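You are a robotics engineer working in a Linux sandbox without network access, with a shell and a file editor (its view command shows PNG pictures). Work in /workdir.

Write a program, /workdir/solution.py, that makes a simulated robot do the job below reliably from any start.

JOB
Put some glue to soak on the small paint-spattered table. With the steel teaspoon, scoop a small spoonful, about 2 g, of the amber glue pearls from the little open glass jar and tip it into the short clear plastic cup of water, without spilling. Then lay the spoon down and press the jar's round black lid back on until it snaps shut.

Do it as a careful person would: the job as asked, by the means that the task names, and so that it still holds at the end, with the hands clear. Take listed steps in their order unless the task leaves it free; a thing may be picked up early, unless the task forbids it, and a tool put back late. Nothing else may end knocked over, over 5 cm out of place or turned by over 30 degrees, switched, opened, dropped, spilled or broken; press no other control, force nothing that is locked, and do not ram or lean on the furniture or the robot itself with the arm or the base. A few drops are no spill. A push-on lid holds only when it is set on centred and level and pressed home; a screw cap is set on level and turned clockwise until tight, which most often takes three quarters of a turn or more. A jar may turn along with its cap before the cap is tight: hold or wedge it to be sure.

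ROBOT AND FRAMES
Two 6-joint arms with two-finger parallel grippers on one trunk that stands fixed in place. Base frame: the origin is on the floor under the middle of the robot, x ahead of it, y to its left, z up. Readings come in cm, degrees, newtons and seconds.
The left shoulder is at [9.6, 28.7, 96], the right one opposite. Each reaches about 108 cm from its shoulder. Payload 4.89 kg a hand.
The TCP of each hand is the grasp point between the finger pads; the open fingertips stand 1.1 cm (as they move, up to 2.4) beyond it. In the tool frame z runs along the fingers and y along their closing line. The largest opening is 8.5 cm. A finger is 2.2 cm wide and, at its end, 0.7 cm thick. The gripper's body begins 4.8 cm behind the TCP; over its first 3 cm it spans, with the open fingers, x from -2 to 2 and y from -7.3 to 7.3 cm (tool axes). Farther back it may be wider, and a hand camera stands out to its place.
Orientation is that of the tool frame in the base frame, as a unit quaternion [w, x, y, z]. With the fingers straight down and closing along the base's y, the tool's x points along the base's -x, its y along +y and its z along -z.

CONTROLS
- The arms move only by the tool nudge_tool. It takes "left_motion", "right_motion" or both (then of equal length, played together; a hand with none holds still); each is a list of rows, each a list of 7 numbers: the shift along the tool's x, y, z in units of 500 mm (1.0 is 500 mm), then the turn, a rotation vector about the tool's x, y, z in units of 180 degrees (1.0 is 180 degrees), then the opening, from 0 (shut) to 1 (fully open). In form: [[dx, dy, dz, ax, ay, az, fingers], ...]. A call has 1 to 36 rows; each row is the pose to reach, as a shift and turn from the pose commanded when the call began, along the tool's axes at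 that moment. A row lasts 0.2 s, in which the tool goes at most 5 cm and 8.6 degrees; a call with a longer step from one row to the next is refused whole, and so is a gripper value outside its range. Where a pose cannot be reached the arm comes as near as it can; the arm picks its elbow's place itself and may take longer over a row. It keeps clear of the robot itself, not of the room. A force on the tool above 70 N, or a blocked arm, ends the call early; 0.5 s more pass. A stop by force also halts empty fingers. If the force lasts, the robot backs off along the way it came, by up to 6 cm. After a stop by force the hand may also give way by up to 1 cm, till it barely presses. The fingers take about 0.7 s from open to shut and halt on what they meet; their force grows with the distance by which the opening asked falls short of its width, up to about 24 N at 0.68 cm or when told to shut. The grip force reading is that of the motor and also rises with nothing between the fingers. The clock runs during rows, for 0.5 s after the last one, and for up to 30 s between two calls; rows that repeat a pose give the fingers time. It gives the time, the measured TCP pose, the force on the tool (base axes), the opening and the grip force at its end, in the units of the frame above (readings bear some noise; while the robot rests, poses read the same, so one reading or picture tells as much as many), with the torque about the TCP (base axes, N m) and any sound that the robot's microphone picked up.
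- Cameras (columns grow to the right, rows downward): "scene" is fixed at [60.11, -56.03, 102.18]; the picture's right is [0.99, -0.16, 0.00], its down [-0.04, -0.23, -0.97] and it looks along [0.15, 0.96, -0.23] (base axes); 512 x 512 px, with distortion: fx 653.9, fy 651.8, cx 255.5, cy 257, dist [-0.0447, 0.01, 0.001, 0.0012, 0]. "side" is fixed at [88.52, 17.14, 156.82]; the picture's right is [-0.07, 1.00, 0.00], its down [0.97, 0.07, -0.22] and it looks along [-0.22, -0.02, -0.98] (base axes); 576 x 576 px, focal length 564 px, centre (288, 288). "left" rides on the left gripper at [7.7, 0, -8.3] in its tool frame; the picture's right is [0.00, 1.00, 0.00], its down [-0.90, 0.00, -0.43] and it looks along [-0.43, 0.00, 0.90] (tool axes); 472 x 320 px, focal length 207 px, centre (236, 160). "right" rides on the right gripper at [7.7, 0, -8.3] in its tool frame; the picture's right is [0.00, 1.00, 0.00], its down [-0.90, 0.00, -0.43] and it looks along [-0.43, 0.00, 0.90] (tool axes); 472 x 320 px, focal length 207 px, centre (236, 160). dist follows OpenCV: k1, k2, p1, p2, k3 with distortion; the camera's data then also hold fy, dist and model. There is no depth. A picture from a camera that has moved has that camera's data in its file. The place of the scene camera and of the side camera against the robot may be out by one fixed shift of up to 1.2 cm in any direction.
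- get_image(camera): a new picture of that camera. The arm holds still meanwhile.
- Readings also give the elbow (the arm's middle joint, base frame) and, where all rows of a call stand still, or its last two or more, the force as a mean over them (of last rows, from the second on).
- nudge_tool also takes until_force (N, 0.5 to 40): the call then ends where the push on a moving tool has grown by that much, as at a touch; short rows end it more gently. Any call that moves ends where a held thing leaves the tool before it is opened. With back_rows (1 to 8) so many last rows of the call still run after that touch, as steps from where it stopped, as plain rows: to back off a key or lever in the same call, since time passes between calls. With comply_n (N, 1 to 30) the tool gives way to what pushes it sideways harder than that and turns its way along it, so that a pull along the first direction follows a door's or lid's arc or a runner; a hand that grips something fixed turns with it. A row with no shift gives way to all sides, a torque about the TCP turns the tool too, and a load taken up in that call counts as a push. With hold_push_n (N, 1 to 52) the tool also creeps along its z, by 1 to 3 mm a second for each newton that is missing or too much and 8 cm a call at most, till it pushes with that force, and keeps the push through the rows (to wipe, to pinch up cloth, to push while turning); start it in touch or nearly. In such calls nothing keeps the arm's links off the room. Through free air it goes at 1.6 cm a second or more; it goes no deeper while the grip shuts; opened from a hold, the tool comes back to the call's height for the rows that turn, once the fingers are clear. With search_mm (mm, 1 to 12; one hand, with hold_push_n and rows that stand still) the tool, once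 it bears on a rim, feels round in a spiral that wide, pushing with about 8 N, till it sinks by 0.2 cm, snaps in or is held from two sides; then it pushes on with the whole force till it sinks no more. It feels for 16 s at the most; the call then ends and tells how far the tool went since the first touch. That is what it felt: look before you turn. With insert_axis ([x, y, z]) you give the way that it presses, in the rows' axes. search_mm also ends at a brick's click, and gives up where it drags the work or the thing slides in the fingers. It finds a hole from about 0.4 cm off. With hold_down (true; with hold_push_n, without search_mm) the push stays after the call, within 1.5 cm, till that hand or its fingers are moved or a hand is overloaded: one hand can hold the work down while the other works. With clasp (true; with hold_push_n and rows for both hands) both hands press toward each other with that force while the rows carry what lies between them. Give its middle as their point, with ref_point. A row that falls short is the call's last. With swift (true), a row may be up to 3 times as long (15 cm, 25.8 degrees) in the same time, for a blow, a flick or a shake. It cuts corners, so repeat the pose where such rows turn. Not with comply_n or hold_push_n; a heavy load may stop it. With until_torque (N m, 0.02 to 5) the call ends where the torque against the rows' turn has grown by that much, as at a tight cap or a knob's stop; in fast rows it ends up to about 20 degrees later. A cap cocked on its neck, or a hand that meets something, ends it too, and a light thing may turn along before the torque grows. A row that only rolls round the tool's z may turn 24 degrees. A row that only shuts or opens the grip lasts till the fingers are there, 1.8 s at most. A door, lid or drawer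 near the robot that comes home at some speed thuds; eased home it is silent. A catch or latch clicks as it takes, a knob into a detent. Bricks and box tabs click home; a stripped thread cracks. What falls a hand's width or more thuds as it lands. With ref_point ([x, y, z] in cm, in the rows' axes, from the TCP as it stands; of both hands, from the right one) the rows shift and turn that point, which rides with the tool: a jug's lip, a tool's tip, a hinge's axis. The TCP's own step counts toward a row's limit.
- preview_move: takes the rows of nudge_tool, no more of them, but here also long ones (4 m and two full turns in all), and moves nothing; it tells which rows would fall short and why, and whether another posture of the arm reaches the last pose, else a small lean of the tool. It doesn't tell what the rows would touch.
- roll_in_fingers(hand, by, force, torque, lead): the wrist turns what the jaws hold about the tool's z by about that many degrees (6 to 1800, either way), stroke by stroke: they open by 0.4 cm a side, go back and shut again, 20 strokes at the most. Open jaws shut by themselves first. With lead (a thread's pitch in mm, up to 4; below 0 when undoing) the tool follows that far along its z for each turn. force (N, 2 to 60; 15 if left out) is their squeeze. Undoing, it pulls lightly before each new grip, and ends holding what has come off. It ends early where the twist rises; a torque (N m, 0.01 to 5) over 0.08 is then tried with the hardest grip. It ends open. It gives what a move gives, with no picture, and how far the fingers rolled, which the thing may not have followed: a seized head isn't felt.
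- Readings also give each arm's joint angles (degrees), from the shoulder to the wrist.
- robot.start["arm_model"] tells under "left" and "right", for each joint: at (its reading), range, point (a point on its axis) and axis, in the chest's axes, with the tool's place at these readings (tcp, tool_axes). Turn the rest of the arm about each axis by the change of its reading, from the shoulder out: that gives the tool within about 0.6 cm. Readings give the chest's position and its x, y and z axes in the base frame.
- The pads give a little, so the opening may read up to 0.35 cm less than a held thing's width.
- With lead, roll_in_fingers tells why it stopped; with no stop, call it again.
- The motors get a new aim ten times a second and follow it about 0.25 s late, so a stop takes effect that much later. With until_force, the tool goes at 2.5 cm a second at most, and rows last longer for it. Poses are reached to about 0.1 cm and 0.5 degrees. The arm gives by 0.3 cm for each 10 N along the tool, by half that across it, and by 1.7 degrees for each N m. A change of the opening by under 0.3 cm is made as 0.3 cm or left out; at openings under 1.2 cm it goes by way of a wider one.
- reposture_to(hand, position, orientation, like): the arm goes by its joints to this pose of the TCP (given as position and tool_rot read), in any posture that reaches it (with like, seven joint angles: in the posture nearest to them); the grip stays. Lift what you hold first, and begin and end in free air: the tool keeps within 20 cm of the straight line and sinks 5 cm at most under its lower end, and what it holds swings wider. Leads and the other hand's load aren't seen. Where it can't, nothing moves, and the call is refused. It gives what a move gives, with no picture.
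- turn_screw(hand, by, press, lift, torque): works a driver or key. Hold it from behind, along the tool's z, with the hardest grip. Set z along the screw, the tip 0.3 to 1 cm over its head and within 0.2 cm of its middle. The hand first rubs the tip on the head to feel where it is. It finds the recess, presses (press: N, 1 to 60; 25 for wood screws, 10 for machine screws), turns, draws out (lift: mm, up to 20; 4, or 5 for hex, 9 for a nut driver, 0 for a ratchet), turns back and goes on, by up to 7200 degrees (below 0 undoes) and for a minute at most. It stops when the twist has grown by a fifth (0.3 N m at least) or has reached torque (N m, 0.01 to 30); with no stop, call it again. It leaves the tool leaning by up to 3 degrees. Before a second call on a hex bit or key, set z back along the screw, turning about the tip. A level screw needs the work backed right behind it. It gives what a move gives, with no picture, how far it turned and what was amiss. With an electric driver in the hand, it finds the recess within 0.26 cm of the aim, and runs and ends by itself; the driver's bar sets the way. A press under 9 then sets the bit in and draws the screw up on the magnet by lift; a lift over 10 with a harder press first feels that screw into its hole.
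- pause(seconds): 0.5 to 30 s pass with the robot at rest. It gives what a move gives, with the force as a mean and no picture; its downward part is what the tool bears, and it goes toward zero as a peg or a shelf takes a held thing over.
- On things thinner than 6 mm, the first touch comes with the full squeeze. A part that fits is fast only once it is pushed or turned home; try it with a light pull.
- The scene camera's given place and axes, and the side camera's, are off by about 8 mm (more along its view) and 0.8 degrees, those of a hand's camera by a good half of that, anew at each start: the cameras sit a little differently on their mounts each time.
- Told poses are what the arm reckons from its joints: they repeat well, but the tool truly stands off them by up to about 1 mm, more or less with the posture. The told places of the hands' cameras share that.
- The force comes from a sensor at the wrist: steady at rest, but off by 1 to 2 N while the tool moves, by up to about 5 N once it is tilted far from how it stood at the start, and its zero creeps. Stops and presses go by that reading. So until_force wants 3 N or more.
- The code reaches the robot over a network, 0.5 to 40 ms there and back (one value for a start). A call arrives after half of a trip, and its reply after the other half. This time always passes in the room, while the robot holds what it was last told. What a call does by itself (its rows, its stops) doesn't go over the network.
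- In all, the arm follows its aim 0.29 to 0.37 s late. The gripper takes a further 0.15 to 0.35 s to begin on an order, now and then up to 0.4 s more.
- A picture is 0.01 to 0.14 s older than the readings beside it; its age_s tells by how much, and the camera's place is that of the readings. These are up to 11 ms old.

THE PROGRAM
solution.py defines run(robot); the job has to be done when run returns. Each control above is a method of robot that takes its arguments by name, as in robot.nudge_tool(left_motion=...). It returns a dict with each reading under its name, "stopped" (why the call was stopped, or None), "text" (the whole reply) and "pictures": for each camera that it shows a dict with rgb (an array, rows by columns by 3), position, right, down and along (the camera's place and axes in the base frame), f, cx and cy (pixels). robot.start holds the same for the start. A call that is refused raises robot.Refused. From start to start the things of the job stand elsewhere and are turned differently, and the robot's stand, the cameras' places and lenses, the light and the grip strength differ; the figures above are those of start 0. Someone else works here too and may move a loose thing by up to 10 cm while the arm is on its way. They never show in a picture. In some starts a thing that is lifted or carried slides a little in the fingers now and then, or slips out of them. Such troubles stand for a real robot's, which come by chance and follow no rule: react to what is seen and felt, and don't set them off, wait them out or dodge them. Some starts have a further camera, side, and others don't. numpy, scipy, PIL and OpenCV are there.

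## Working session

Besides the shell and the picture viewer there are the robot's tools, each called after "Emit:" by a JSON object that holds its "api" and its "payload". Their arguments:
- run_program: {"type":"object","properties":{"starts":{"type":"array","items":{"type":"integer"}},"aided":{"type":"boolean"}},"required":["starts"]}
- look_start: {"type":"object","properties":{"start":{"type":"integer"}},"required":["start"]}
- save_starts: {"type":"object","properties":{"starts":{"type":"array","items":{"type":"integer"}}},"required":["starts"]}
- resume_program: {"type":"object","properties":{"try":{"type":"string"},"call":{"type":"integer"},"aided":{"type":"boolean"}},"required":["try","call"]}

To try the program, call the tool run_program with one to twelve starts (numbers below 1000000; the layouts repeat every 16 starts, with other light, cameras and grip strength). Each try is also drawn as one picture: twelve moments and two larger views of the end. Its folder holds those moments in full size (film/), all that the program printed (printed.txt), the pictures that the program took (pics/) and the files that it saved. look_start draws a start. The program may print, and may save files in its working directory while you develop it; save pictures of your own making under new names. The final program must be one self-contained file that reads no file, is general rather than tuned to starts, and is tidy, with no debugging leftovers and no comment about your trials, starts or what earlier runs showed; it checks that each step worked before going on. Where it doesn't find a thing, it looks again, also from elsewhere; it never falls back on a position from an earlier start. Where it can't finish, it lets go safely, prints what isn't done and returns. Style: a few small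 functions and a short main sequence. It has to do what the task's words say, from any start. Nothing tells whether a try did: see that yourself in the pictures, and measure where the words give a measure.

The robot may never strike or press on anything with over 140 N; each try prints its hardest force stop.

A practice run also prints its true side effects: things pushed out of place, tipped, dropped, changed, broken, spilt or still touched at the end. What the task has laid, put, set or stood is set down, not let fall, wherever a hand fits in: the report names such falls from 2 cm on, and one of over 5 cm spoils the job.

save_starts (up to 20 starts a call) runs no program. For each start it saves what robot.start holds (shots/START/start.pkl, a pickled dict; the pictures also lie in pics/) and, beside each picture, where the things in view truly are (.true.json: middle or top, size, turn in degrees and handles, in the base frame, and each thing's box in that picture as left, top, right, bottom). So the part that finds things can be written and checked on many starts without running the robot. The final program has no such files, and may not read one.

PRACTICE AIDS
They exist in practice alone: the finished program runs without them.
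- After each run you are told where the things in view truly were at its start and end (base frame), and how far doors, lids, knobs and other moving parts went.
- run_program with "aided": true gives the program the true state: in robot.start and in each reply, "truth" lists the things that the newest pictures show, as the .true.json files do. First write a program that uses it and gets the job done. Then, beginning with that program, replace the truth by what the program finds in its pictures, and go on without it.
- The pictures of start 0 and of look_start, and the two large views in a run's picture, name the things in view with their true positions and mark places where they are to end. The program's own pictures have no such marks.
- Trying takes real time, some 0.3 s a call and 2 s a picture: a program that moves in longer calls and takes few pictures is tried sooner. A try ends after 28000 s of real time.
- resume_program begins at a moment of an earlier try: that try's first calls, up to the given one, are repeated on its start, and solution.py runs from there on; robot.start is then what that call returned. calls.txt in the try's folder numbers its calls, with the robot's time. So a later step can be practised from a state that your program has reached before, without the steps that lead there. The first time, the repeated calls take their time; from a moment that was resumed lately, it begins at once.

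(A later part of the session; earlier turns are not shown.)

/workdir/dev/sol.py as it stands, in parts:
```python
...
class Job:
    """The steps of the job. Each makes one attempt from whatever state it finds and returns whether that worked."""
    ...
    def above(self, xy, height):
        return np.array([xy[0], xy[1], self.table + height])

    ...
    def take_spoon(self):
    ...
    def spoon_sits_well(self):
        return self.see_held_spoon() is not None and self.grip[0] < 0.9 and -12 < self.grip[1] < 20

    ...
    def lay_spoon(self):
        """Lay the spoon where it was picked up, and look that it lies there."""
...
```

```bash
cd /workdir; wc dev/sol.py; cat dev/sol.py
```

```text
  756  4376 37423 dev/sol.py
"""Spoon about 2 g of glue pearls into the cup of water, lay the spoon down and snap the lid onto the jar.

The left arm does the work and finds everything with its own camera. Lengths are in cm, angles in degrees.
"""
import contextlib
import itertools
import pickle, builtins, functools; BOWLS = []  #DBG

import cv2
import numpy as np
from scipy.optimize import least_squares
from scipy.spatial.transform import Rotation

UP = np.array([0.0, 0.0, 1.0])
SHOULDER = np.array([9.6, 28.7])
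PARK = np.array([48.0, -15.0, 108.0])   # the idle right hand waits here
TABLE_GUESS = 66.0                      # only seeds the measurement of the table's height
WORKSPACE = np.array([82.0, 28.0]), 24  # middle and half width of the area searched

# Hand poses to look round from: x, y, z, heading, pitch.
LOOKOUTS = [(72, 27, 92, 180, 0), (80, 34, 89, 250, 0), (88, 38, 90, 270, 0), (82, 40, 90, 180, 15), (84, 28, 89, 180, 0),
            (86, 28, 90, 95, 0), (78, 20, 88, 110, 0), (70, 22, 88, 180, 20), (76, 26, 86, 180, -15)]
SECOND_LOOKOUTS = [(68, 36, 90, 180, 0), (74, 42, 90, 260, 0), (86, 42, 91, 230, 10), (88, 30, 90, 180, 10),
                   (86, 16, 90, 130, 10), (74, 12, 90, 100, 0), (66, 16, 90, 180, 0)]

FULL_WIDTH = 8.5                        # of the open fingers
# The hand's largest step and turn per row.
BRISK, GENTLE, SLOW = (3.5, 7.0), (1.2, 3.0), (0.5, 2.5)

# The spoon's frame: x toward the bowl, z up, origin on the surface that it lies on, under its middle.
SPOON_TIP = np.array([7.0, 0.0, 1.07])
SPOON_GRIP = np.array([-2.2, 0.0, 2.5])
# Stations of the spoon's tip: distance beyond the vessel's middle, height over the table, pitch.
CARRY, CHECK, ENTER = (2.5, 10.5, 12), (1.5, 7.5, 15), (1.5, 5.5, 25)
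DIP = [(0.0, 4.5, 50), (-0.3, 3.8, 60), (-0.3, 1.3, 60)]
SWEEP = [(1.0, 1.1, 50), (2.3, 1.3, 38), (2.3, 2.8, 28), (1.9, 4.0, 26)]
TIP_BACK = [CARRY, CHECK, ENTER, (0.0, 4.5, 50), (0.0, 4.5, 75), (0.0, 8.0, 50), CARRY]
POUR = [(0.0, 9.3, 20), (-0.3, 8.3, 35), (-0.3, 7.5, 50), (-0.3, 7.3, 65), (-0.3, 7.3, 80)]
WITHDRAW = [(0.0, 10, 60), (1.0, 11, 35), CARRY]
DOSE, LEEWAY = 2.0, 0.3                 # grams
HEAP = 0.68                             # grams in a heap at the spoon's tip, per square of its length

LID_SEATED = 4.66                       # the lid's lower edge is below this height once it has sunk over the jar's lip


class Unfinished(Exception):
    """A step of the job cannot be completed."""


# ---------------------------------------------------------------- seeing

def blur(image, sigma):
    return cv2.GaussianBlur(image, (0, 0), sigma)


def slopes(image, sigma):
    """Gradient of log brightness per channel, as complex numbers (down + i * right)."""
    level = blur(np.log(image + 20), sigma)
    return np.gradient(level, axis=0) + 1j * np.gradient(level, axis=1)


def sample(image, pixels):
    pixels = pixels.astype(np.float32)
    return np.concatenate([cv2.remap(image, pixels[i:i + 30000], None, cv2.INTER_LINEAR)
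                           for i in range(0, len(pixels), 30000)])


class Camera:
    """The hand camera when it took a picture; `fix` is the shift and turn of its mount."""

    def __init__(self, picture, fix):
        axes = np.array([picture['right'], picture['down'], picture['along']]).T
        self.origin = picture['position'] + axes @ fix[:3]
        self.axes = axes @ Rotation.from_rotvec(fix[3:6]).as_matrix()
        self.focal = picture['f']
        self.middle = np.array([picture['cx'], picture['cy']]) - 0.5

    def project(self, points):
        q = (points - self.origin) @ self.axes
        return q[..., :2] / np.maximum(q[..., 2:], 0.1) * self.focal + self.middle

    def on_plane(self, pixels, z):
        rays = np.c_[(pixels - self.middle) / self.focal, np.ones(len(pixels))] @ self.axes.T
        return self.origin + rays * ((z - self.origin[2]) / rays[:, 2:])


class View(Camera):
    """A picture, less the rows that the fingers reach into, with the directions of its edges."""

    def __init__(self, picture, fix):
        super().__init__(picture, fix)
        self.rgb = picture['rgb'].astype(np.float32)
        self.clear = np.zeros(self.rgb.shape[:2], np.float32)
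        self.clear[2:185, 2:-2] = 1
        s = slopes(self.rgb, 0.7)
        edges = (s ** 2).mean(axis=2) / (blur((np.abs(s) ** 2).mean(axis=2), 1.5) + 0.04 ** 2) * self.clear
        self.edges = np.dstack([edges.real, edges.imag, self.clear]).astype(np.float32)


def calibrate(pictures):
    """The camera's fix and the table's height at which the table's pattern agrees in all pictures."""
    sift = cv2.SIFT_create(1000, contrastThreshold=0.02, enable_precise_upscale=True)
    marks = [sift.detectAndCompute(cv2.cvtColor(p['rgb'], cv2.COLOR_RGB2GRAY), None) for p in pictures]
    pairs = []
    for i, j in itertools.combinations(range(len(pictures)), 2):
        matches = cv2.BFMatcher().knnMatch(marks[i][1], marks[j][1], k=2)
        spots = [marks[i][0][a.queryIdx].pt + marks[j][0][a.trainIdx].pt for a, b in matches if a.distance < 0.75 * b.distance]
        pairs.append((i, j, np.reshape(spots, (-1, 4))))

    def misfit(x):
        cameras = [Camera(p, x) for p in pictures]
        return np.concatenate([cameras[i].on_plane(spots[:, :2], x[6]) - cameras[j].on_plane(spots[:, 2:], x[6])
                               for i, j, spots in pairs])[:, :2]

    x = np.r_[np.zeros(6), TABLE_GUESS]
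    for scale in (0.5, 0.1, 0.04):
        near = np.linalg.norm(misfit(x), axis=1) < 8 * scale
        if near.sum() < 200:
            raise Unfinished('the table top was not found')
        x = least_squares(lambda x: misfit(x)[near].ravel(), x, loss='cauchy', f_scale=scale, x_scale='jac').x
    return x[:6], x[6]


def top_map(views, feature, centre, half, cell, z):
    """A feature of the views as seen from above on the plane at height z, averaged; and each cell's x, y."""
    steps = np.arange(-half, half, cell)
    x, y = np.meshgrid(centre[0] + steps, centre[1] + steps, indexing='ij')
    total = count = 0
    for view in views:
        pixels = view.project(np.dstack([x, y, np.full_like(x, z)]))
        seen = sample(view.clear, pixels)
        total, count = total + feature(sample(view.rgb, pixels), cell) * seen, count + seen
    return (total / np.maximum(count, min(len(views), 3))).astype(np.float32), np.dstack([x, y])


def white_line(image, cell):
    level = np.log(image.min(axis=2) + 20)
    window = np.ones((2 * round(0.45 / cell) + 1,) * 2)
    return np.minimum(cv2.morphologyEx(level, cv2.MORPH_TOPHAT, window), 0.6) * (level > 4.6)


def amber(image, cell):
    r, g, b = blur(image, 0.08 / cell).transpose(2, 0, 1)
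    return np.clip(((g - b) / (g + b + 10) - 0.25) * 5, 0, 1) * (r > g) * (r < 1.9 * g)


def plain_dark(image, cell):
    busy = blur(np.abs(slopes(image, 0.06 / cell)).mean(axis=2), 0.1 / cell) / cell
    tint = np.ptp(image, axis=2) / (image.mean(axis=2) + 20)
    return np.exp(-(busy / 0.5) ** 2 - (tint / 0.25) ** 2 - (image.mean(axis=2) / 90) ** 4)


def detail(image, cell):
    level = blur(np.log(image + 20), 0.1 / cell)
    return (level - blur(level, 1 / cell)).transpose(2, 0, 1)


def edge_match(views, outlines):
    """How well edges in the views run along each of the outlines (outlines x points x 3)."""
    total = count = 0
    for view in views:
        pixels = view.project(outlines)
        du, dv = np.moveaxis(np.gradient(pixels, axis=1), 2, 0)
        real, imag, seen = np.moveaxis(sample(view.edges, pixels), 2, 0)
        total += ((real * (du * du - dv * dv) - imag * 2 * du * dv) / (du * du + dv * dv + 1e-9)).mean(axis=1)
        count += seen.mean(axis=1)
    return np.maximum(total, 0) / np.maximum(count, 0.7 * min(len(views), 3))


def climb(score, tries, spread):
    """The best parameters and their score, by a narrowing random search about the best tries."""
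    rng = np.random.default_rng(0)
    for scale in (1, 1, 0.5, 0.25, 0.1):
        best = tries[np.argsort(-score(tries))[:30]]
        tries = np.vstack([best, *(best + rng.normal(size=(30, *best.shape)) * spread * scale)])
    scores = score(tries)
    return tries[scores.argmax()], scores.max()


def circles(centres, radius, z):
    ring = radius * np.exp(1j * np.linspace(0, 2 * np.pi, 90))
    return np.dstack([centres[:, :1] + ring.real, centres[:, 1:] + ring.imag, np.full((len(centres), 90), z)])


# Round things: what marks them, its height, rings (from, to, weight) to weigh it by, sharp rims (radius, height).
ROUND = {'cup': (white_line, 7.85, [(3.5, 3.9, 1), (3.0, 3.35, -0.5), (4.05, 4.4, -0.5)], [(3.5, 7.85), (3.88, 7.85)]),
         'jar': (amber, 2.3, [(1.0, 2.95, 0.7), (3.05, 4.0, -0.7)], [(3.38, 5.0), (3.3, 4.9), (3.22, 4.8)]),
         'lid': (plain_dark, 1.1, [(1.5, 3.4, 1), (3.5, 4.6, -2)], [(3.57, 1.05)])}


def find_round(views, name, table, centre, reach):
    """The x, y of the cup, jar or lid within reach of centre, or None."""
    feature, height, rings, rims = ROUND[name]
    cell = 0.15 if reach > 8 else 0.08
    field, places = top_map(views, feature, centre, reach + 5, cell, table + height)
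    n = int(5 / cell)
    radius = np.hypot(*np.mgrid[-n:n + 1, -n:n + 1]) * cell
    bands = [(np.clip(np.minimum(radius - a, b - radius) / cell + 0.5, 0, 1), weight) for a, b, weight in rings]
    score = cv2.filter2D(field, -1, sum(band * weight / band.sum() for band, weight in bands))[n:-n, n:-n]
    rough = places[n:-n, n:-n][np.unravel_index(score.argmax(), score.shape)]
    print('(%s %.2f)' % (name, score.max()), end=' ')  #DBG
    if score.max() < 0.17:
        return None

    def fit(tries):
        match = np.mean([edge_match(views, circles(tries, r, table + z)) for r, z in rims], axis=0)
        return match * np.exp(-((tries - rough) ** 2).sum(axis=1) / 2)

    return climb(fit, rough + np.mgrid[-1:1:0.08, -1:1:0.08].reshape(2, -1).T, 0.1)[0]


def spoon_outline():
    """One side of the handle and the rim of the bowl, in the spoon's frame."""
    u, t = np.linspace(-6.9, 2.5, 25), np.linspace(2.85, -2.85, 40)
    side = np.c_[u, np.interp(u, [-4, -1, 2.5], [0.38, 0.26, 0.2]), np.interp(u, [-7, -4, -1, 1, 2.5], [0.2, 0.37, 1.07, 1.4, 1.4])]
    return side, np.c_[4.68 + 2.29 * np.cos(t), np.sin(t) * (1.41 - 0.14 * np.cos(t)), np.full(40, SPOON_TIP[2])]


def spoon_match(views, place):
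    """How well the spoon's outline shows when `place` maps its points to each try."""
    side, rim = spoon_outline()
    handle = (edge_match(views, place(side)) + edge_match(views, place(side * [1, -1, 1]))) / 2
    return np.sqrt(handle * edge_match(views, place(rim)))


def lying(poses, z):
    """Maps points of the spoon to where they are if it lies at these poses (x, y, heading)."""
    def place(points):
        flat = (points[:, 0] + 1j * points[:, 1]) * np.exp(1j * np.radians(poses[:, 2:])) + poses[:, :1] + 1j * poses[:, 1:2]
        return np.dstack([flat.real, flat.imag, np.broadcast_to(points[:, 2] + z, flat.shape)])
    return place


def find_spoon(views, table, centre, reach):
    """The spoon's x, y and heading, or None. Being a mirror, it looks different from each place; paint does not."""
    cell, z = 0.15, table + 0.3
    mean, places = top_map(views, detail, centre, reach + 9, cell, z)
    square, _ = top_map(views, lambda image, cell: detail(image, cell) ** 2, centre, reach + 9, cell, z)
    shine = blur(np.log(np.maximum(square - mean ** 2, 0).mean(axis=0) + 0.04 ** 2) / 2, 1)
    u, t = np.linspace(-6.6, 1.8, 8), np.exp(1j * np.linspace(-2.4, 2.4, 8))
    probes = np.r_[u, u + 1.3j * (-1) ** np.arange(8), 4.8 + 1.4 * t.real + 0.7j * t.imag, 4.8 + 3.2 * t.real + 2.4j * t.imag]

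    def contrast(poses):
        cells = (lying(poses, z)(np.c_[probes.real, probes.imag, np.zeros(32)])[..., :2] - places[0, 0]) / cell
        handle, beside, bowl, around = sample(shine, cells[..., ::-1]).reshape(-1, 4, 8).mean(axis=2).T
        return np.sqrt(np.maximum(handle - beside, 0) * np.maximum(bowl - around, 0))

    steps = np.arange(-reach, reach, 0.5)
    tries = np.stack(np.meshgrid(centre[0] + steps, centre[1] + steps, np.arange(0, 360, 6)), axis=-1).reshape(-1, 3)
    tries = tries[np.argsort(-np.concatenate([contrast(part) for part in np.array_split(tries, 30)]))[:4000]]
    pose, score = climb(lambda poses: np.sqrt(contrast(poses) * spoon_match(views, lying(poses, z))), tries, [0.3, 0.3, 2])
    print('  spoon', np.round(pose, 2), 'score %.2f' % score)  #DBG
    return pose if score > 0.5 else None


def spoon_in_hand(position, rotation, grips):
    """Maps points of the spoon to where they are if a hand at this pose holds it in these grips (slide, pitch, yaw)."""
    frames = (rotation * downward(0).inv() * Rotation.from_euler('YZ', grips[:, 1:], degrees=True)).as_matrix()
    return lambda points: position + (points - SPOON_GRIP - grips[:, None, :1] * [1, 0, 0]) @ frames.transpose(0, 2, 1)


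def find_grip(view, change, position, rotation):
    """The held spoon's grip, or None. `change` tells how much each pixel varied as the hand swayed: the spoon's did not."""
    moving, rim, middle = change / (change + 15) * 3 - 1, spoon_outline()[1], np.array([4.7, 0, SPOON_TIP[2]])

    def fit(grips):
        def ring(size):
            return spoon_in_hand(position, rotation, grips)(middle + (rim - middle) * size)
        rise = [sample(moving, view.project(ring(0.98 + d))) - sample(moving, view.project(ring(0.98 - d))) for d in (0.04, 0.1, 0.25)]
        return np.mean(rise, axis=(0, 2)) + edge_match([view], ring(0.98)) / 2

    tries = np.stack(np.meshgrid(np.arange(-1.6, 3.5, 0.2), np.arange(-20, 31, 2), [0]), axis=-1).reshape(-1, 3)
    grip, score = climb(fit, tries, [0.1, 1, 0.5])
    print('held', np.round(grip, 1), 'score %.2f' % score, end=' ')  #DBG
    return grip if score > 0.7 else None


def grams_in_bowl(view, place):
    """The weight of the pearls in the spoon, from how far their heap reaches back from its tip."""
    along, across = np.meshgrid(np.arange(0.2, 3.4, 0.05), np.linspace(-0.8, 0.8, 33))
    points = place(SPOON_TIP + np.c_[-along.ravel(), across.ravel(), np.zeros(along.size)])
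    pearls = amber(sample(view.rgb, view.project(points).reshape(*along.shape, 2)), 0.05)
    heap = blur(cv2.morphologyEx(pearls, cv2.MORPH_CLOSE, cv2.getStructuringElement(cv2.MORPH_ELLIPSE, (13, 13))), 2) > 0.3
    u, v = np.meshgrid(np.arange(-2.2, 2.2, 0.05), np.arange(-1.4, 1.4, 0.05))  #DBG
    BOWLS.append(sample(view.rgb, view.project(place(np.c_[u.ravel() + 4.8, v.ravel(), np.full(u.size, SPOON_TIP[2])])).reshape(*u.shape, 2)))  #DBG
    return HEAP * (3.2 * heap.mean()) ** 2


def has_shifted(before, now, point):
    """Whether the pattern that a held thing showed round a point has moved in the picture since."""
    column, row = before.project(point).astype(int)
    match = cv2.matchTemplate(now.rgb[row - 55:row + 55, column - 65:column + 65],
                              before.rgb[row - 30:row + 30, column - 40:column + 40], cv2.TM_CCOEFF_NORMED)
< truncated lines 296-450 >
...     views = [View(picture, self.arm.fix) for picture in pictures[-len(lookouts):]]
            for name in names:
                self.at[name] = (find_spoon(views, self.table, *WORKSPACE) if name == 'spoon' else
                                 find_round(views, name, self.table, *WORKSPACE))
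            names = [name for name in names if self.at[name] is None]
            if not names:
                return
        raise Unfinished('not found: ' + ', '.join(names))

    def find_things(self):
        self.survey('spoon', 'jar', 'cup', 'lid')
        self.hub = self.above([np.mean([place[0] for place in self.at.values()]) - 2, self.at['spoon'][1] - 2], 13)
        return True

    def locate(self, name, stations):
        """Look at a round thing from the stations(xy), following it until it is seen where it is expected."""
        for _ in range(5):
            views = [self.arm.look(pose, tag=name) for pose in stations(self.at[name])]
            found = find_round(views, name, self.table, self.at[name], 3)
            if found is None:
                found = find_round(views, name, self.table, self.at[name], 12)
            if found is None:
                self.survey(name)
                continue
            moved, self.at[name] = np.linalg.norm(found - self.at[name]), found
            print('locate', name, np.round(found, 2), 'moved %.2f' % moved)  #DBG
            if moved < 1:
                return found
        raise Unfinished('the %s does not stay in view' % name)

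    def aim(self, name, others, footprint, gap, poses):
        """Choose the heading for work at a thing: the poses() in reach, the footprint a gap clear of the other things."""
        def cost(heading):
            points = complex(*self.at[name]) + footprint * np.exp(1j * np.radians(heading))
            return abs(heading - 180) / 60 - min([gap] + [np.abs(points - complex(*self.at[other])).min() for other in others])

        for self.heading[name] in sorted(range(100, 261, 5), key=cost):
            if self.arm.reaches(*poses()):
                print('aim', name, self.heading[name])  #DBG
                return
        raise Unfinished('the %s is out of reach' % name)

    # ---- spoon

    def spoon_poses(self, pose):
        """Two looking poses over a spoon and the pose to grip it in. The wrist leans away from the back of the table."""
        x, y, heading = pose
        grip = self.above((x, y), 0.3) + turned(heading).apply(SPOON_GRIP)
        upright = downward(heading, -2 - 7 * np.cos(np.radians(heading)))
        leaning = Rotation.from_euler('y', -20, degrees=True) * downward(heading)
        return [(grip + leaning.apply([0, 0, -back]), leaning) for back in (10, 4.5)] + [(grip, upright)]

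    def wrist_offset(self, pose):
        """The least turn away from the spoon's heading that the wrist can make from the hub."""
        for offset in (0, -3, 3, -6, 6, -9, 9, -12, 12):
            headings = pose[2] + offset + np.array([-2, 2])
            if all(self.arm.reaches((self.hub, downward(h)), *self.spoon_poses((*pose[:2], h))) for h in headings):
                return np.array([0, 0, offset])
        raise Unfinished('the spoon is out of reach')

    def leave_spoon_place(self, pose):
        self.arm.rise(1.5, SLOW)
        self.arm.go(*self.spoon_poses(pose)[1::-1], pace=GENTLE)
        self.go_to_hub()

    def take_spoon(self):
        arm = self.arm
        if arm.holding:
            return True
        arm.opening = 0.35
        if 'spoon' not in self.at:
            self.survey('spoon')
        pose = self.at.pop('spoon')
        self.go_to_hub()
        offset = self.wrist_offset(pose)
        arm.go((self.hub, downward(pose[2] + offset[2])))
        for stage in (0, 1):
            view = arm.look(self.spoon_poses(pose + offset)[stage], tag='spoon')
            pose, score = climb(lambda poses: spoon_match([view], lying(poses, self.table + 0.3)), pose[None], [0.3, 0.3, 1.5])
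            print('spoon look', np.round(pose, 2), 'score %.2f' % score, 'offset', offset[2])  #DBG
            if score < 0.45:
                arm.go(self.spoon_poses(pose + offset)[0])
                return False
        grip, upright = self.spoon_poses(pose + offset)[2]
        arm.go((grip + 1.2 * UP, upright), pace=GENTLE)
        if arm.feel(grip - 1.2 * UP) and arm.position[2] < grip[2] + 0.4:
            print('touch', np.round(arm.position - grip, 2))  #DBG
            arm.rise(0.15)
            if arm.grip('spoon', 0, 0.55, 1.2):
                self.grip = np.array([0, -upright.as_euler('ZYX', degrees=True)[1], 0])
                self.bed = pose + offset if self.bed is None else self.bed
            else:
                arm.fingers(0.35)
        self.leave_spoon_place(pose + offset)
        if arm.holding: self.see_held_spoon()  #DBG
        return arm.holding

    def see_held_spoon(self):
        """Measure how the spoon sits in the fingers. Returns the grams in its bowl, or None if it is not seen there."""
        arm = self.arm
        view, change = arm.sway_look()
        grip = find_grip(view, change, arm.position, arm.rotation)
        if grip is None or arm.width < 0.36:    # narrower means gone, or rolled onto its edge
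            print('no spoon', arm.width)  #DBG
            return None
        self.grip = grip
        fill = grams_in_bowl(view, spoon_in_hand(arm.position, arm.rotation, grip[None]))  #DBG
        print('fill %.2f' % fill, arm.width); return fill  #DBG
        return grams_in_bowl(view, spoon_in_hand(arm.position, arm.rotation, grip[None]))

    def spoon_sits_well(self):
        return self.see_held_spoon() is not None and self.grip[0] < 0.9 and -12 < self.grip[1] < 20

    def tip_poses(self, name, path):
        """TCP poses that lead the tip of the held spoon along a path over a vessel."""
        heading, from_tip = self.heading[name], SPOON_GRIP + [self.grip[0], 0, 0] - SPOON_TIP
        tool = Rotation.from_euler('YZ', self.grip[1:], degrees=True).inv() * downward(0)
        return [(self.above(self.at[name], height) + turned(heading).apply([ahead, 0, 0]) + turned(heading, pitch).apply(from_tip),
                 turned(heading, pitch) * tool) for ahead, height, pitch in path]

    def lead_tip(self, name, path, pace=GENTLE):
        if self.arm.holding:
            self.arm.go(*self.tip_poses(name, path), pace=pace)

    def scoop(self):
        """One stroke through the pearls; what is too much is tipped back, a little at a time."""
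        arm = self.arm
        self.locate('cup', lambda xy: [(self.above(xy + [3, 7], 18), downward(180))])
        self.locate('jar', lambda xy: [(self.above(xy + [4, side], 15), downward(180)) for side in (-7, 7)])
        self.aim('jar', ['cup'], np.arange(-13, 17), 9, lambda: self.tip_poses('jar', DIP + SWEEP))
        self.lead_tip('jar', [CARRY], BRISK)
        if not self.spoon_sits_well():
            return False
        self.loaded, arm.pace = True, GENTLE
        self.lead_tip('jar', [CARRY, CHECK, ENTER] + DIP[:-1])
        self.lead_tip('jar', DIP[-1:] + SWEEP, SLOW)
        for pitch in range(38, 60, 2):
            self.lead_tip('jar', [(0.5, 4.5, pitch)], (1.0, 1.5))
            self.lead_tip('jar', [ENTER, CHECK])
            print('pitch', pitch, end=' ')  #DBG
            grams = self.see_held_spoon()
            if grams is None or grams < DOSE + LEEWAY:
                break
            self.lead_tip('jar', [ENTER])
        self.lead_tip('jar', [CARRY])
        return grams is not None and abs(grams - DOSE) < LEEWAY

    def pour(self):
        self.aim('cup', [], np.zeros(1), 0, lambda: self.tip_poses('cup', POUR + WITHDRAW))
        self.locate('cup', lambda xy: self.tip_poses('cup', [CARRY]))
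        grams = self.see_held_spoon()
        if grams is None or abs(grams - DOSE) > 1.5 * LEEWAY:
            return False
        for _ in range(3):
            self.lead_tip('cup', POUR, (0.7, 3.0))
            self.lead_tip('cup', WITHDRAW)
            if (self.see_held_spoon() or 0) < 0.1:
                self.loaded, self.arm.pace = False, BRISK
                return True
        raise Unfinished('pearls cling to the spoon')

    def tip_back(self):
        """Return to the jar whatever the spoon may hold."""
        if self.loaded:
            self.lead_tip('jar', TIP_BACK)
            self.loaded, self.arm.pace = False, BRISK

    def spoon_glue(self):
        if self.take_spoon() and self.scoop() and self.pour():
            return True
        self.tip_back()
        if self.arm.holding and not self.spoon_sits_well():
            print('REGRIP')  #DBG
            self.lay_spoon()
        return False

    def lay_spoon(self):
        """Lay the spoon where it was picked up, and look that it lies there."""
        arm = self.arm
        if not self.take_spoon():
            return False
        pose = self.bed
        self.go_to_hub()
        arm.go((self.hub, downward(pose[2])), self.spoon_poses(pose)[0])
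        self.see_held_spoon()
        rest, upright = self.spoon_poses(pose + turned(pose[2]).apply([self.grip[0], 0, 0]))[2]
        arm.go(self.spoon_poses(pose)[1], (rest + 3.5 * UP, upright), pace=GENTLE)
        held = touched = arm.holding and arm.feel(rest - UP, force=5)
        print('lay', touched, np.round(arm.position - rest, 2))  #DBG
        arm.fingers(0.35)
        arm.rise(1.5, SLOW)
        view = arm.look(self.spoon_poses(pose)[1], tag='laid', pace=GENTLE)
        found, score = climb(lambda poses: spoon_match([view], lying(poses, self.table + 0.3)), pose[None], [0.3, 0.3, 3])
        print('laid', np.round(found, 2), 'score %.2f' % score)  #DBG
        arm.go(self.spoon_poses(pose)[0], pace=GENTLE)
        self.go_to_hub()
        if score > 0.45:
            self.at['spoon'] = found
        return held and score > 0.45

    # ---- lid

    def lid_pose(self, name, height, back=0.0, side=0.0):
        """The hand upright over a thing, or so far back and aside from it."""
        rotation = downward(self.heading[name])
        return self.above(self.at[name], height) - rotation.apply([back, side, 0]), rotation

    def aim_lid(self, name, others, height):
        self.aim(name, others, 1j * np.arange(-7.5, 8), 6.5, lambda: [self.lid_pose(name, h) for h in (12, height)])

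    def take_lid(self):
        arm = self.arm
        if arm.holding:
            return True
        arm.opening = 1.0
        if 'lid' not in self.at:
            self.survey('lid')
        self.aim_lid('lid', ['jar', 'cup'], 1)
        self.locate('lid', lambda xy: [self.lid_pose('lid', 11, back=2)])
        self.aim_lid('lid', ['jar', 'cup'], 1)
        arm.go(self.lid_pose('lid', 10))
        middle = self.above(self.at.pop('lid'), 0)
        if arm.feel(middle + 0.3 * UP) and arm.position[2] < self.table + 1.5:
            print('lid touch', np.round(arm.position - middle, 2))  #DBG
            arm.rise(0.6)
            if arm.grip('lid', 0.75, 6.95, 7.5):
                self.lid = arm.position, arm.rotation, arm.look(tag='heldlid')
            else:
                arm.fingers(1.0)
        arm.rise(self.table + 11.5 - arm.position[2], GENTLE)
        return arm.holding

    def put_lid_back(self):
        arm, (position, rotation, _) = self.arm, self.lid
        print('REGRIP lid')  #DBG
        arm.go((self.above(position, 11.5), rotation))
        arm.feel(position - UP, force=5)
        arm.fingers(1.0)
        arm.rise(10, GENTLE)
        self.at['lid'] = position[:2]

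    def set_lid(self):
        """Set the lid on the jar and feel round until it has sunk over the lip. A lid that sits askew is taken anew."""
        arm = self.arm
        if not self.take_lid():
            return False
        gripped, _, view = self.lid
        seat = gripped[2] + LID_SEATED
        self.aim_lid('jar', ['cup'], 5)
        self.locate('jar', lambda xy: [self.lid_pose('jar', 11.5, 7, side) for side in (5, 0, -5)])
        if not has_shifted(view, arm.look(self.lid_pose('jar', 11), tag='heldlid'), gripped) and arm.holding:
            arm.feel(self.lid_pose('jar', 5)[0], force=3, step=0.2)
            print('set', np.round(arm.position - self.above(self.at['jar'], 0), 2), 'gap %.2f' % (arm.position[2] - gripped[2]), arm.width)  #DBG
            if arm.holding and arm.position[2] > seat:
                arm.press(9, search_mm=3)
                print('set', np.round(arm.position - self.above(self.at['jar'], 0), 2), 'gap %.2f' % (arm.position[2] - gripped[2]), arm.width)  #DBG
            if arm.holding and arm.position[2] < seat:
                self.at['jar'] = arm.position[:2]
                arm.fingers(1.0)
                arm.rise(4, GENTLE)
                return True
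            arm.rise(5, SLOW)
        if arm.holding:
            self.put_lid_back()
        return False

    def press_lid(self):
        """Press the middle of the lid with shut fingers, no harder than it takes."""
        arm = self.arm
        arm.fingers(0)
        arm.go(self.lid_pose('jar', 9))
        snapped = arm.feel(self.lid_pose('jar', 6.5)[0]) and any(arm.press(force) for force in (20, 35, 50))
        print('press', snapped, np.round(arm.position[2] - self.table, 2))  #DBG
        arm.rise(6, GENTLE)
        return snapped

    def let_go(self):
        """Put down what the hand still holds and move clear of the things."""
        arm = self.arm
        if arm.holding == 'spoon':
            self.tip_back()
            self.lay_spoon()
        if arm.holding == 'lid':
            self.put_lid_back()
        if self.hub is not None:
            self.go_to_hub()


def run(robot):
    globals()['print'] = functools.partial(builtins.print, file=open('log.txt', 'w'), flush=True)  #DBG
    job = Job(robot)
    steps = [('find the things', job.find_things, 1), ('put the glue to soak', job.spoon_glue, 15),
             ('lay the spoon down', job.lay_spoon, 3), ('set the lid on the jar', job.set_lid, 8),
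             ('press the lid shut', job.press_lid, 3)]
    try:
        Arm(robot, 'right').go((PARK, downward(180)))
        while steps:
            _, step, attempts = steps[0]
            if not any(step() for _ in range(attempts)):
                raise Unfinished('no attempt worked')
            steps.pop(0)
            if len(steps) in (4, 0): spots = spots if not steps else [job.at['jar'] + [3, 0], job.at['cup'] + [3, 0]]; job.go_to_hub(); [job.arm.look((job.above(xy, 13), downward(180)), tag='stray') for xy in spots]  #DBG
        for back in (5,): job.arm.look((job.above(job.at['cup'] + [back, 0], 14), downward(180)), (job.above(job.at['cup'] + [back, 0], 11.5), downward(180, 10)), tag='incup')  #DBG
    except (Unfinished, robot.Refused) as problem:
        print('Not done: %s (%s).' % (', '.join(name for name, _, _ in steps), problem))
    finally:  #DBG
        pickle.dump((job.arm.shots, job.arm.fix, job.table, BOWLS), open('shots.pkl', 'wb'))  #DBG
    with contextlib.suppress(Unfinished, robot.Refused):
        job.let_go()
```

```bash
cd /workdir; sed -n 290,455p dev/sol.py; ls dev runs
```

```text
    """Whether the pattern that a held thing showed round a point has moved in the picture since."""
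    column, row = before.project(point).astype(int)
    match = cv2.matchTemplate(now.rgb[row - 55:row + 55, column - 65:column + 65],
                              before.rgb[row - 30:row + 30, column - 40:column + 40], cv2.TM_CCOEFF_NORMED)
    print('lid slide', tuple(int(k) - 25 for k in np.unravel_index(match.argmax(), match.shape)), 'score %.2f %.2f' % (match.max(), match[22:29, 22:29].max()))  #DBG
    return match.max() > match[22:29, 22:29].max() + 0.03


# ---------------------------------------------------------------- moving

def turned(heading, pitch=0.0):
    return Rotation.from_euler('ZY', [heading, pitch], degrees=True)


def downward(heading, pitch=0.0):
    """The fingers down and the camera toward the heading; pitch lowers the camera's side."""
    return turned(heading, pitch) * Rotation.from_euler('x', 180, degrees=True)


class Arm:
    """One arm with its camera. A pose is a position and a rotation of the TCP."""

    def __init__(self, robot, side):
        self.robot, self.side = robot, side
        self.opening, self.holding, self.pace, self.fix = 1.0, None, BRISK, np.zeros(6)
        self.read(robot.start)
        self.shots = []  #DBG

    def read(self, reply):
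        self.position = np.array(reply[self.side + '_position'], float)
        self.rotation = Rotation.from_quat(np.roll(reply[self.side + '_tool_rot'], -1))
        self.width, self.text = reply[self.side + '_width'], reply['text']
        if self.holding and self.width < self.opening * FULL_WIDTH + 0.12:
            print('SLIPPED', self.holding, self.width, np.round(self.position, 1))  #DBG
            self.holding = None

    def rows(self, poses):
        back = self.rotation.inv()
        rows = [np.r_[back.apply(p - self.position) / 50, (back * r).as_rotvec() / np.pi, self.opening].tolist() for p, r in poses]
        return {self.side + '_motion': rows}

    def send(self, poses, **options):
        reply = self.robot.nudge_tool(**self.rows(poses), **options)
        self.read(reply)
        if reply['stopped'] and not options: print('  STOP', reply['stopped'], self.position)  #DBG
        return reply['stopped']

    def path(self, stations, step, turn):
        p, r = self.position, self.rotation
        for position, rotation in stations:
            twist = (r.inv() * rotation).as_rotvec()
            n = int(max(np.linalg.norm(position - p) / step, np.degrees(np.linalg.norm(twist)) / turn)) + 1
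            yield from ((p + (position - p) * k / n, r * Rotation.from_rotvec(twist * k / n)) for k in range(1, n + 1))
            p, r = position, rotation
        yield p, r

    def go(self, *stations, pace=None):
        """Move through free air in straight lines. The way is finished even if the held thing slips out."""
        step, turn = pace or self.pace
        poses = list(self.path(stations, step, turn))
        while poses:
            part = poses[:min(36, int(170 / turn))]
            stopped = self.send(part)
            if stopped and 'left the tool' not in stopped:
                raise Unfinished('the arm was stopped: ' + stopped)
            if stopped:
                nearest = np.argmin([np.linalg.norm(p - self.position) + (r.inv() * self.rotation).magnitude() for p, r in part])
                poses = list(self.path([poses[nearest]], step, turn)) + poses[nearest + 1:]
            else:
                poses = poses[len(part):]

    def feel(self, position, force=4.0, step=0.3):
        """Move straight toward the position; True if something was touched on the way."""
        step = max(step, np.linalg.norm(position - self.position) / 33)
        return bool(self.send(list(self.path([(position, self.rotation)], step, 5)), until_force=force))

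    def rise(self, height, pace=None):
        self.go((self.position + height * UP, self.rotation), pace=pace)

    def fingers(self, opening):
        self.opening, self.holding = opening, None
        self.send([(self.position, self.rotation)] * 5)

    def grip(self, name, opening, least, most):
        """Close the fingers; True if they stop at a width between least and most."""
        self.fingers(opening)
        print('grip', name, self.width)  #DBG
        if least < self.width < most:
            self.holding = name
        return self.holding == name

    def press(self, force, **options):
        """Push along the fingers; True if a snap was heard."""
        self.send([(self.position, self.rotation)] * 10, hold_push_n=force, **options)
        if 'snap' in self.text: print(self.text, file=open('snap.txt', 'a'))  #DBG
        return 'snap' in self.text

    def reaches(self, *poses):
        return 'fall short' not in self.robot.preview_move(**self.rows(poses))['text']

    def picture(self, tag=''):
        picture = self.robot.get_image(camera=self.side)['pictures'][self.side]
        self.shots.append((tag, picture, self.position, self.rotation, self.width))  #DBG
        return picture

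    def look(self, *stations, tag='', pace=None):
        self.go(*stations, pace=pace)
        return View(self.picture(tag), self.fix)

    def sway_look(self):
        """The mean view of three pictures from a little apart, and how much each pixel changes among them."""
        position, rotation, pictures = self.position, self.rotation, []
        for sway in (0.7, -0.7, 0):
            self.go((position + rotation.apply([0, sway, 0]), rotation), pace=SLOW)
            pictures.append(self.picture('held' if sway == 0 else 'sway'))
        frames = np.float32([picture['rgb'] for picture in pictures])
        return View(dict(pictures[-1], rgb=frames.mean(axis=0)), self.fix), frames.std(axis=0).mean(axis=2)


# ---------------------------------------------------------------- the job

class Job:
    """The steps of the job. Each makes one attempt from whatever state it finds and returns whether that worked."""

    def __init__(self, robot):
        self.arm = Arm(robot, 'left')
        self.table = None     # its height
        self.hub = None       # free air over the table, for large turns
        self.at = {}          # where the things stand, as far as known
        self.heading = {}     # the hand's heading for work at each of them
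        self.grip = None      # slide, pitch and yaw of the held spoon
        self.loaded = False   # whether it may have pearls in it
        self.bed = None       # its x, y and heading where it was first picked up
        self.lid = None       # the hand's position, rotation and view as it gripped the lid

    def above(self, xy, height):
        return np.array([xy[0], xy[1], self.table + height])

    def go_to_hub(self):
        """Ends with the camera toward the shoulder, from where the wrist turns equally far both ways."""
        arm = self.arm
        if arm.position[2] < self.hub[2] - 1:
            arm.rise(self.hub[2] - arm.position[2])
        facing = np.angle(complex(*SHOULDER - self.hub[:2]), deg=True)
        arm.go((self.hub, arm.rotation), (self.hub, downward(facing)))

    def survey(self, *names):
        """Look over the table, from a second set of places too if need be, and note where the named things are."""
        pictures = []
        if self.hub is not None:
            self.go_to_hub()
        for lookouts in (LOOKOUTS, SECOND_LOOKOUTS):
            for *position, heading, pitch in lookouts:
                self.arm.go((np.array(position, float), downward(heading, pitch)))
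                pictures.append(self.arm.picture('survey'))
            if self.table is None:
                self.arm.fix, self.table = calibrate(pictures)
                print('fix', np.round(self.arm.fix[:3], 2), np.round(np.degrees(self.arm.fix[3:]), 2), round(self.table, 2))  #DBG
            views = [View(picture, self.arm.fix) for picture in pictures[-len(lookouts):]]
            for name in names:
                self.at[name] = (find_spoon(views, self.table, *WORKSPACE) if name == 'spoon' else
                                 find_round(views, name, self.table, *WORKSPACE))
            names = [name for name in names if self.at[name] is None]
            if not names:
                return
        raise Unfinished('not found: ' + ', '.join(names))
dev:
D.pkl
b1.py
b2.py
b3.py
b4.py
base.py
bed.py
bed2.py
bed3.py
cal0.py
calall.py
count.py
count2.py
e1.py
e10.py
e2.py
e3.py
e4.py
e5.py
e6.py
e7.py
e8.py
e9.py
exp1.py
exp2.py
exp3.py
exp4.py
exp5.py
exp6.py
exp7.py
fill2.py
fills.py
grid.py
held.py
incup.py
lay.py
log.py
meas.py
meas2.py
ov.py
per.py
runs
shots.py
show.py
sol.py
sol_v1.py
sol_v2.py
stray.py
t1.py
t10.py
t2.py
t3.py
t4.py
t5.py
t6.py
t7.py
t8.py
t9.py
x0.npy

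runs:
002_start0
003_start0
004_start0
005_start0
006_start0
007_start0
008_start0
009_start0
010_start17
010_start18
010_start19
010_start20
010_start21
010_start22
010_start23
010_start27
011_start24
011_start25
011_start26
011_start28
011_start29
011_start30
011_start31
012_start32
013_start32
014_start32
015_start32
016_start32
017_start32
018_start32
019_start32
020_start33
020_start34
020_start35
020_start36
020_start37
020_start38
020_start39
020_start40
021_start38
022_start38
023_start41
023_start42
023_start43
023_start44
023_start45
023_start46
023_start47
023_start48
024_start33
024_start36
024_start43
024_start45
024_start46
024_start47
025_start45
026_start43
026_start45
027_start41
027_start42
027_start44
027_start45
028_start41
028_start42
028_start45
029_start41
029_start42
029_start44
029_start45
029_start58
029_start60
030_start49
030_start50
030_start51
030_start52
030_start53
030_start54
030_start55
030_start56
030_start57
031_start54
032_start54
```

```bash
cd /workdir; cat runs/030_start50/log.txt | head -60; sed -n 95,150p runs/030_start50/calls.txt | cut -c1-200; cat dev/e10.py; cat dev/log.py
```

```text
fix [-0.02  0.04  0.25] [-0.13  0.28  0.18] 65.98
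  spoon [ 76.21  35.37 159.91] score 1.07
(jar 0.43) (cup 0.41) (lid 0.41) spoon look [ 76.24  35.31 159.69] score 1.05 offset 0
spoon look [ 76.26  35.32 160.12] score 1.12 offset 0
touch [-0.01 -0.01 -0.04]
grip spoon 0.8
SLIPPED spoon 0.0 [78.3 34.6 70.4]
  STOP stopped in row 5 (left hand): the held thing left the tool; the commanded pose is now the measured one [78.34 34.59 70.38]
  spoon [ 76.42  35.46 159.39] score 1.08
spoon look [ 76.49  35.42 159.72] score 1.07 offset 0
spoon look [ 76.49  35.43 159.85] score 1.09 offset 0
touch [ 0.06  0.01 -0.03]
grip spoon 0.8
SLIPPED spoon 0.0 [75.4 34.7 77.4]
  STOP stopped in row 11 (left hand): the held thing left the tool; the commanded pose is now the measured one [75.35 34.7  77.45]
  spoon [ 77.55  34.65 158.41] score 0.91
spoon look [ 77.56  34.58 158.3 ] score 0.76 offset 0
spoon look [ 77.59  34.56 157.95] score 0.79 offset 0
touch [ 0.02  0.   -0.03]
grip spoon 0.8
held [ -0.4 -22.8   0.2] score 0.61 no spoon 0.27
(cup 0.38) locate cup [67.91 11.05] moved 0.01
(jar 0.49) locate jar [67.2  21.21] moved 0.07
aim jar 180
held [ -0.5 -17.8  -1. ] score 0.70 no spoon 0.27
(cup 0.37) locate cup [67.93 11.04] moved 0.02
(jar 0.50) locate jar [67.19 21.23] moved 0.02
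aim jar 180
held [ -0.5 -17.3  -1. ] score 0.73 no spoon 0.27
(cup 0.37) locate cup [67.91 11.06] moved 0.02
(jar 0.49) locate jar [67.17 21.25] moved 0.03
aim jar 180
held [ -0.4 -17.9  -1. ] score 0.70 no spoon 0.27
(cup 0.38) locate cup [67.91 11.03] moved 0.02
(jar 0.50) locate jar [67.18 21.24] moved 0.01
aim jar 180
held [ -0.5 -17.2  -1. ] score 0.69 no spoon 0.27
(cup 0.37) locate cup [67.92 11.07] moved 0.04
(jar 0.50) locate jar [67.21 21.23] moved 0.03
aim jar 180
held [ -0.5 -17.7  -0.9] score 0.68 no spoon 0.27
(cup 0.39) locate cup [67.93 11.05] moved 0.03
(jar 0.50) locate jar [67.2  21.24] moved 0.01
aim jar 180
held [ -0.4 -16.6  -0.6] score 0.75 no spoon 0.27
SLIPPED spoon 0.24 [70.9 18.  84. ]
(cup 0.38) locate cup [67.93 11.04] moved 0.01
(jar 0.50) locate jar [67.21 21.21] moved 0.03
aim jar 180
held [ -0.6 -22.6   0.5] score 0.57 no spoon 0.24
  spoon [ 73.69  39.49 156.58] score 0.87
spoon look [ 73.57  39.45 156.01] score 0.83 offset 0
spoon look [ 73.6   39.45 156.45] score 0.91 offset 0
touch [-0.01 -0.01 -0.09]
grip spoon 0.8
held [ 0.  -2.5 -0.6] score 1.40 fill 0.00 0.8
(cup 0.37) locate cup [67.93 11.07] moved 0.03
(jar 0.50) locate jar [67.19 21.22] moved 0.02
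aim jar 180
held [ 0.1 -3.3 -0.9] score 1.69 fill 0.00 0.8
95 140.6 s nudge_tool
96 140.6 s preview_move
97 140.6 s preview_move
98 142.2 s nudge_tool
99 143.7 s nudge_tool
100 143.7 s get_image
101 145.0 s nudge_tool
102 145.0 s get_image
103 147.1 s nudge_tool
104 149.1 s nudge_tool
105 150.2 s nudge_tool
106 152.4 s nudge_tool
107 154.0 s nudge_tool
108 157.0 s nudge_tool
109 159.3 s nudge_tool
110 160.5 s nudge_tool
111 160.5 s get_image
112 162.0 s nudge_tool
113 162.0 s get_image
114 163.2 s nudge_tool
115 163.2 s get_image
116 165.5 s nudge_tool
117 165.5 s get_image
118 166.9 s nudge_tool
119 166.9 s get_image
120 168.8 s nudge_tool
121 168.8 s get_image
122 169.1 s preview_move
123 170.6 s nudge_tool
124 171.8 s nudge_tool
125 171.8 s get_image
126 173.2 s nudge_tool
127 173.3 s get_image
128 174.5 s nudge_tool
129 174.5 s get_image
130 176.4 s nudge_tool
131 176.5 s get_image
132 177.8 s nudge_tool
133 177.8 s get_image
134 179.7 s nudge_tool
135 179.7 s get_image
136 180.1 s preview_move
137 181.5 s nudge_tool
138 182.8 s nudge_tool
139 182.8 s get_image
140 184.2 s nudge_tool
141 184.2 s get_image
142 185.4 s nudge_tool
143 185.4 s get_image
144 187.4 s nudge_tool
145 187.4 s get_image
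146 188.8 s nudge_tool
147 188.8 s get_image
148 190.5 s nudge_tool
149 190.5 s get_image
150 190.8 s preview_move

def run(robot):
    arm = Arm(robot, 'left'); arm.opening = .75
    def say(tag):
        r = robot.get_image(camera='left'); t = r['truth']['things'] if isinstance(r['truth'], dict) else r['truth']
        print(tag, np.round(arm.position, 2), arm.width, [(x['name'][-3:], x['centre'], x.get('tilt')) for x in t if 'glue' in x['name']])
    say('start')
    R = arm.rotation; jar = np.array([72.57, 21.8, 66.0])
    arm.go((jar + 11 * UP, R)); say('over')
    arm.feel(jar + 5 * UP, force=3, step=.2); say('touch')
    for s in (3, 3, 5):
        arm.press(9, search_mm=s); print('   ', [l for l in arm.text.split('\n') if 'stop' in l or 'went' in l or 'heard' in l]); say('search')
    arm.rise(5, GENTLE); say('up')
import sys,re,numpy as np
for r in sys.argv[1:]:
    t=open(r+'/log.txt').read(); o=[]
    for l in t.split('\n'):
        m=re.search(r'held \[(.*?)\] score (\S+) fill (\S+)',l); p=re.match(r'pitch (\d+)',l)
        if m:
            g=np.array(m[1].split(),float); flag=''
            if 'last' not in dir() or last is None or abs(g[0]-last[0])>.3 or abs(g[1]-last[1])>3: flag='<%.1f,%.0f>'%(g[0],g[1]); last=g
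            if float(m[2])<1.0: flag+='(s%s)'%m[2]
            if p: o.append('%s%s'%(m[3][:3],flag)); lp=p[1]
            elif float(m[3])>.05: o.append('@%s cup=%s%s'%(lp if 'lp' in dir() else '',m[3],flag))
            else: o.append('e'+flag)
        elif re.search('no spoon|REGRIP|SLIP|STOP|Not done',l): o.append('\n     !!'+l+'\n    ')
        elif l.startswith('  spoon'): o.append('S'+l.split()[-1])
        elif 'moved' in l and float(l.split()[-1])>.35: o.append('[%s]'%l[l.index('locate'):])
        elif l.startswith('lay'): o.append('lay%s'%(l.split()[-1].strip(']') if 'True' in l else l))
        elif l.startswith('laid'): o.append('laid'+l.split()[-1])
        elif l.startswith('lid slide'): o.append(l[4:].replace(' score',''))
        elif l.startswith('set'): o.append('gap'+re.search(r'gap (\S+)',l)[1])
        elif l.startswith('press'): o.append(l)
        elif l.startswith('grip'): o.append('w'+l.split()[-1])
    last=None
    sc={n:min(map(float,re.findall(r'\(%s (\S+)\)'%n,t) or [9])) for n in ('jar','cup','lid')}
    print(r[-3:].strip('t'),' '.join(o),'min',*sc.values())
```

```bash
cd /workdir; cp solution.py dev/sol_030.py; cat > dev/e11.py <<'EOF'

def run(robot):
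    job = Job(robot); arm = job.arm
    arm.fix = np.r_[-0.02, 0.04, 0.25, np.radians([-0.13, 0.28, 0.18])]; job.table = 65.98
    job.bed = np.array([76.26, 35.32, 160.1]); job.at = dict(cup=np.array([67.91, 11.05]), jar=np.array([67.2, 21.21]))
    job.hub = job.above([71.6, 33.4], 13); arm.opening = 0; arm.holding = 'spoon'; job.grip = np.array([0, -3., 0])
    print(arm.position, arm.width)
    print('sits', job.spoon_sits_well())
    print('lay', job.lay_spoon())
    print('take', job.take_spoon())
    print('sits', job.spoon_sits_well())
    pickle.dump((job.arm.shots, job.arm.fix, job.table, BOWLS), open('shots.pkl', 'wb'))
EOF
cat dev/sol.py dev/e11.py > solution.py
```

```text
(no output)
```

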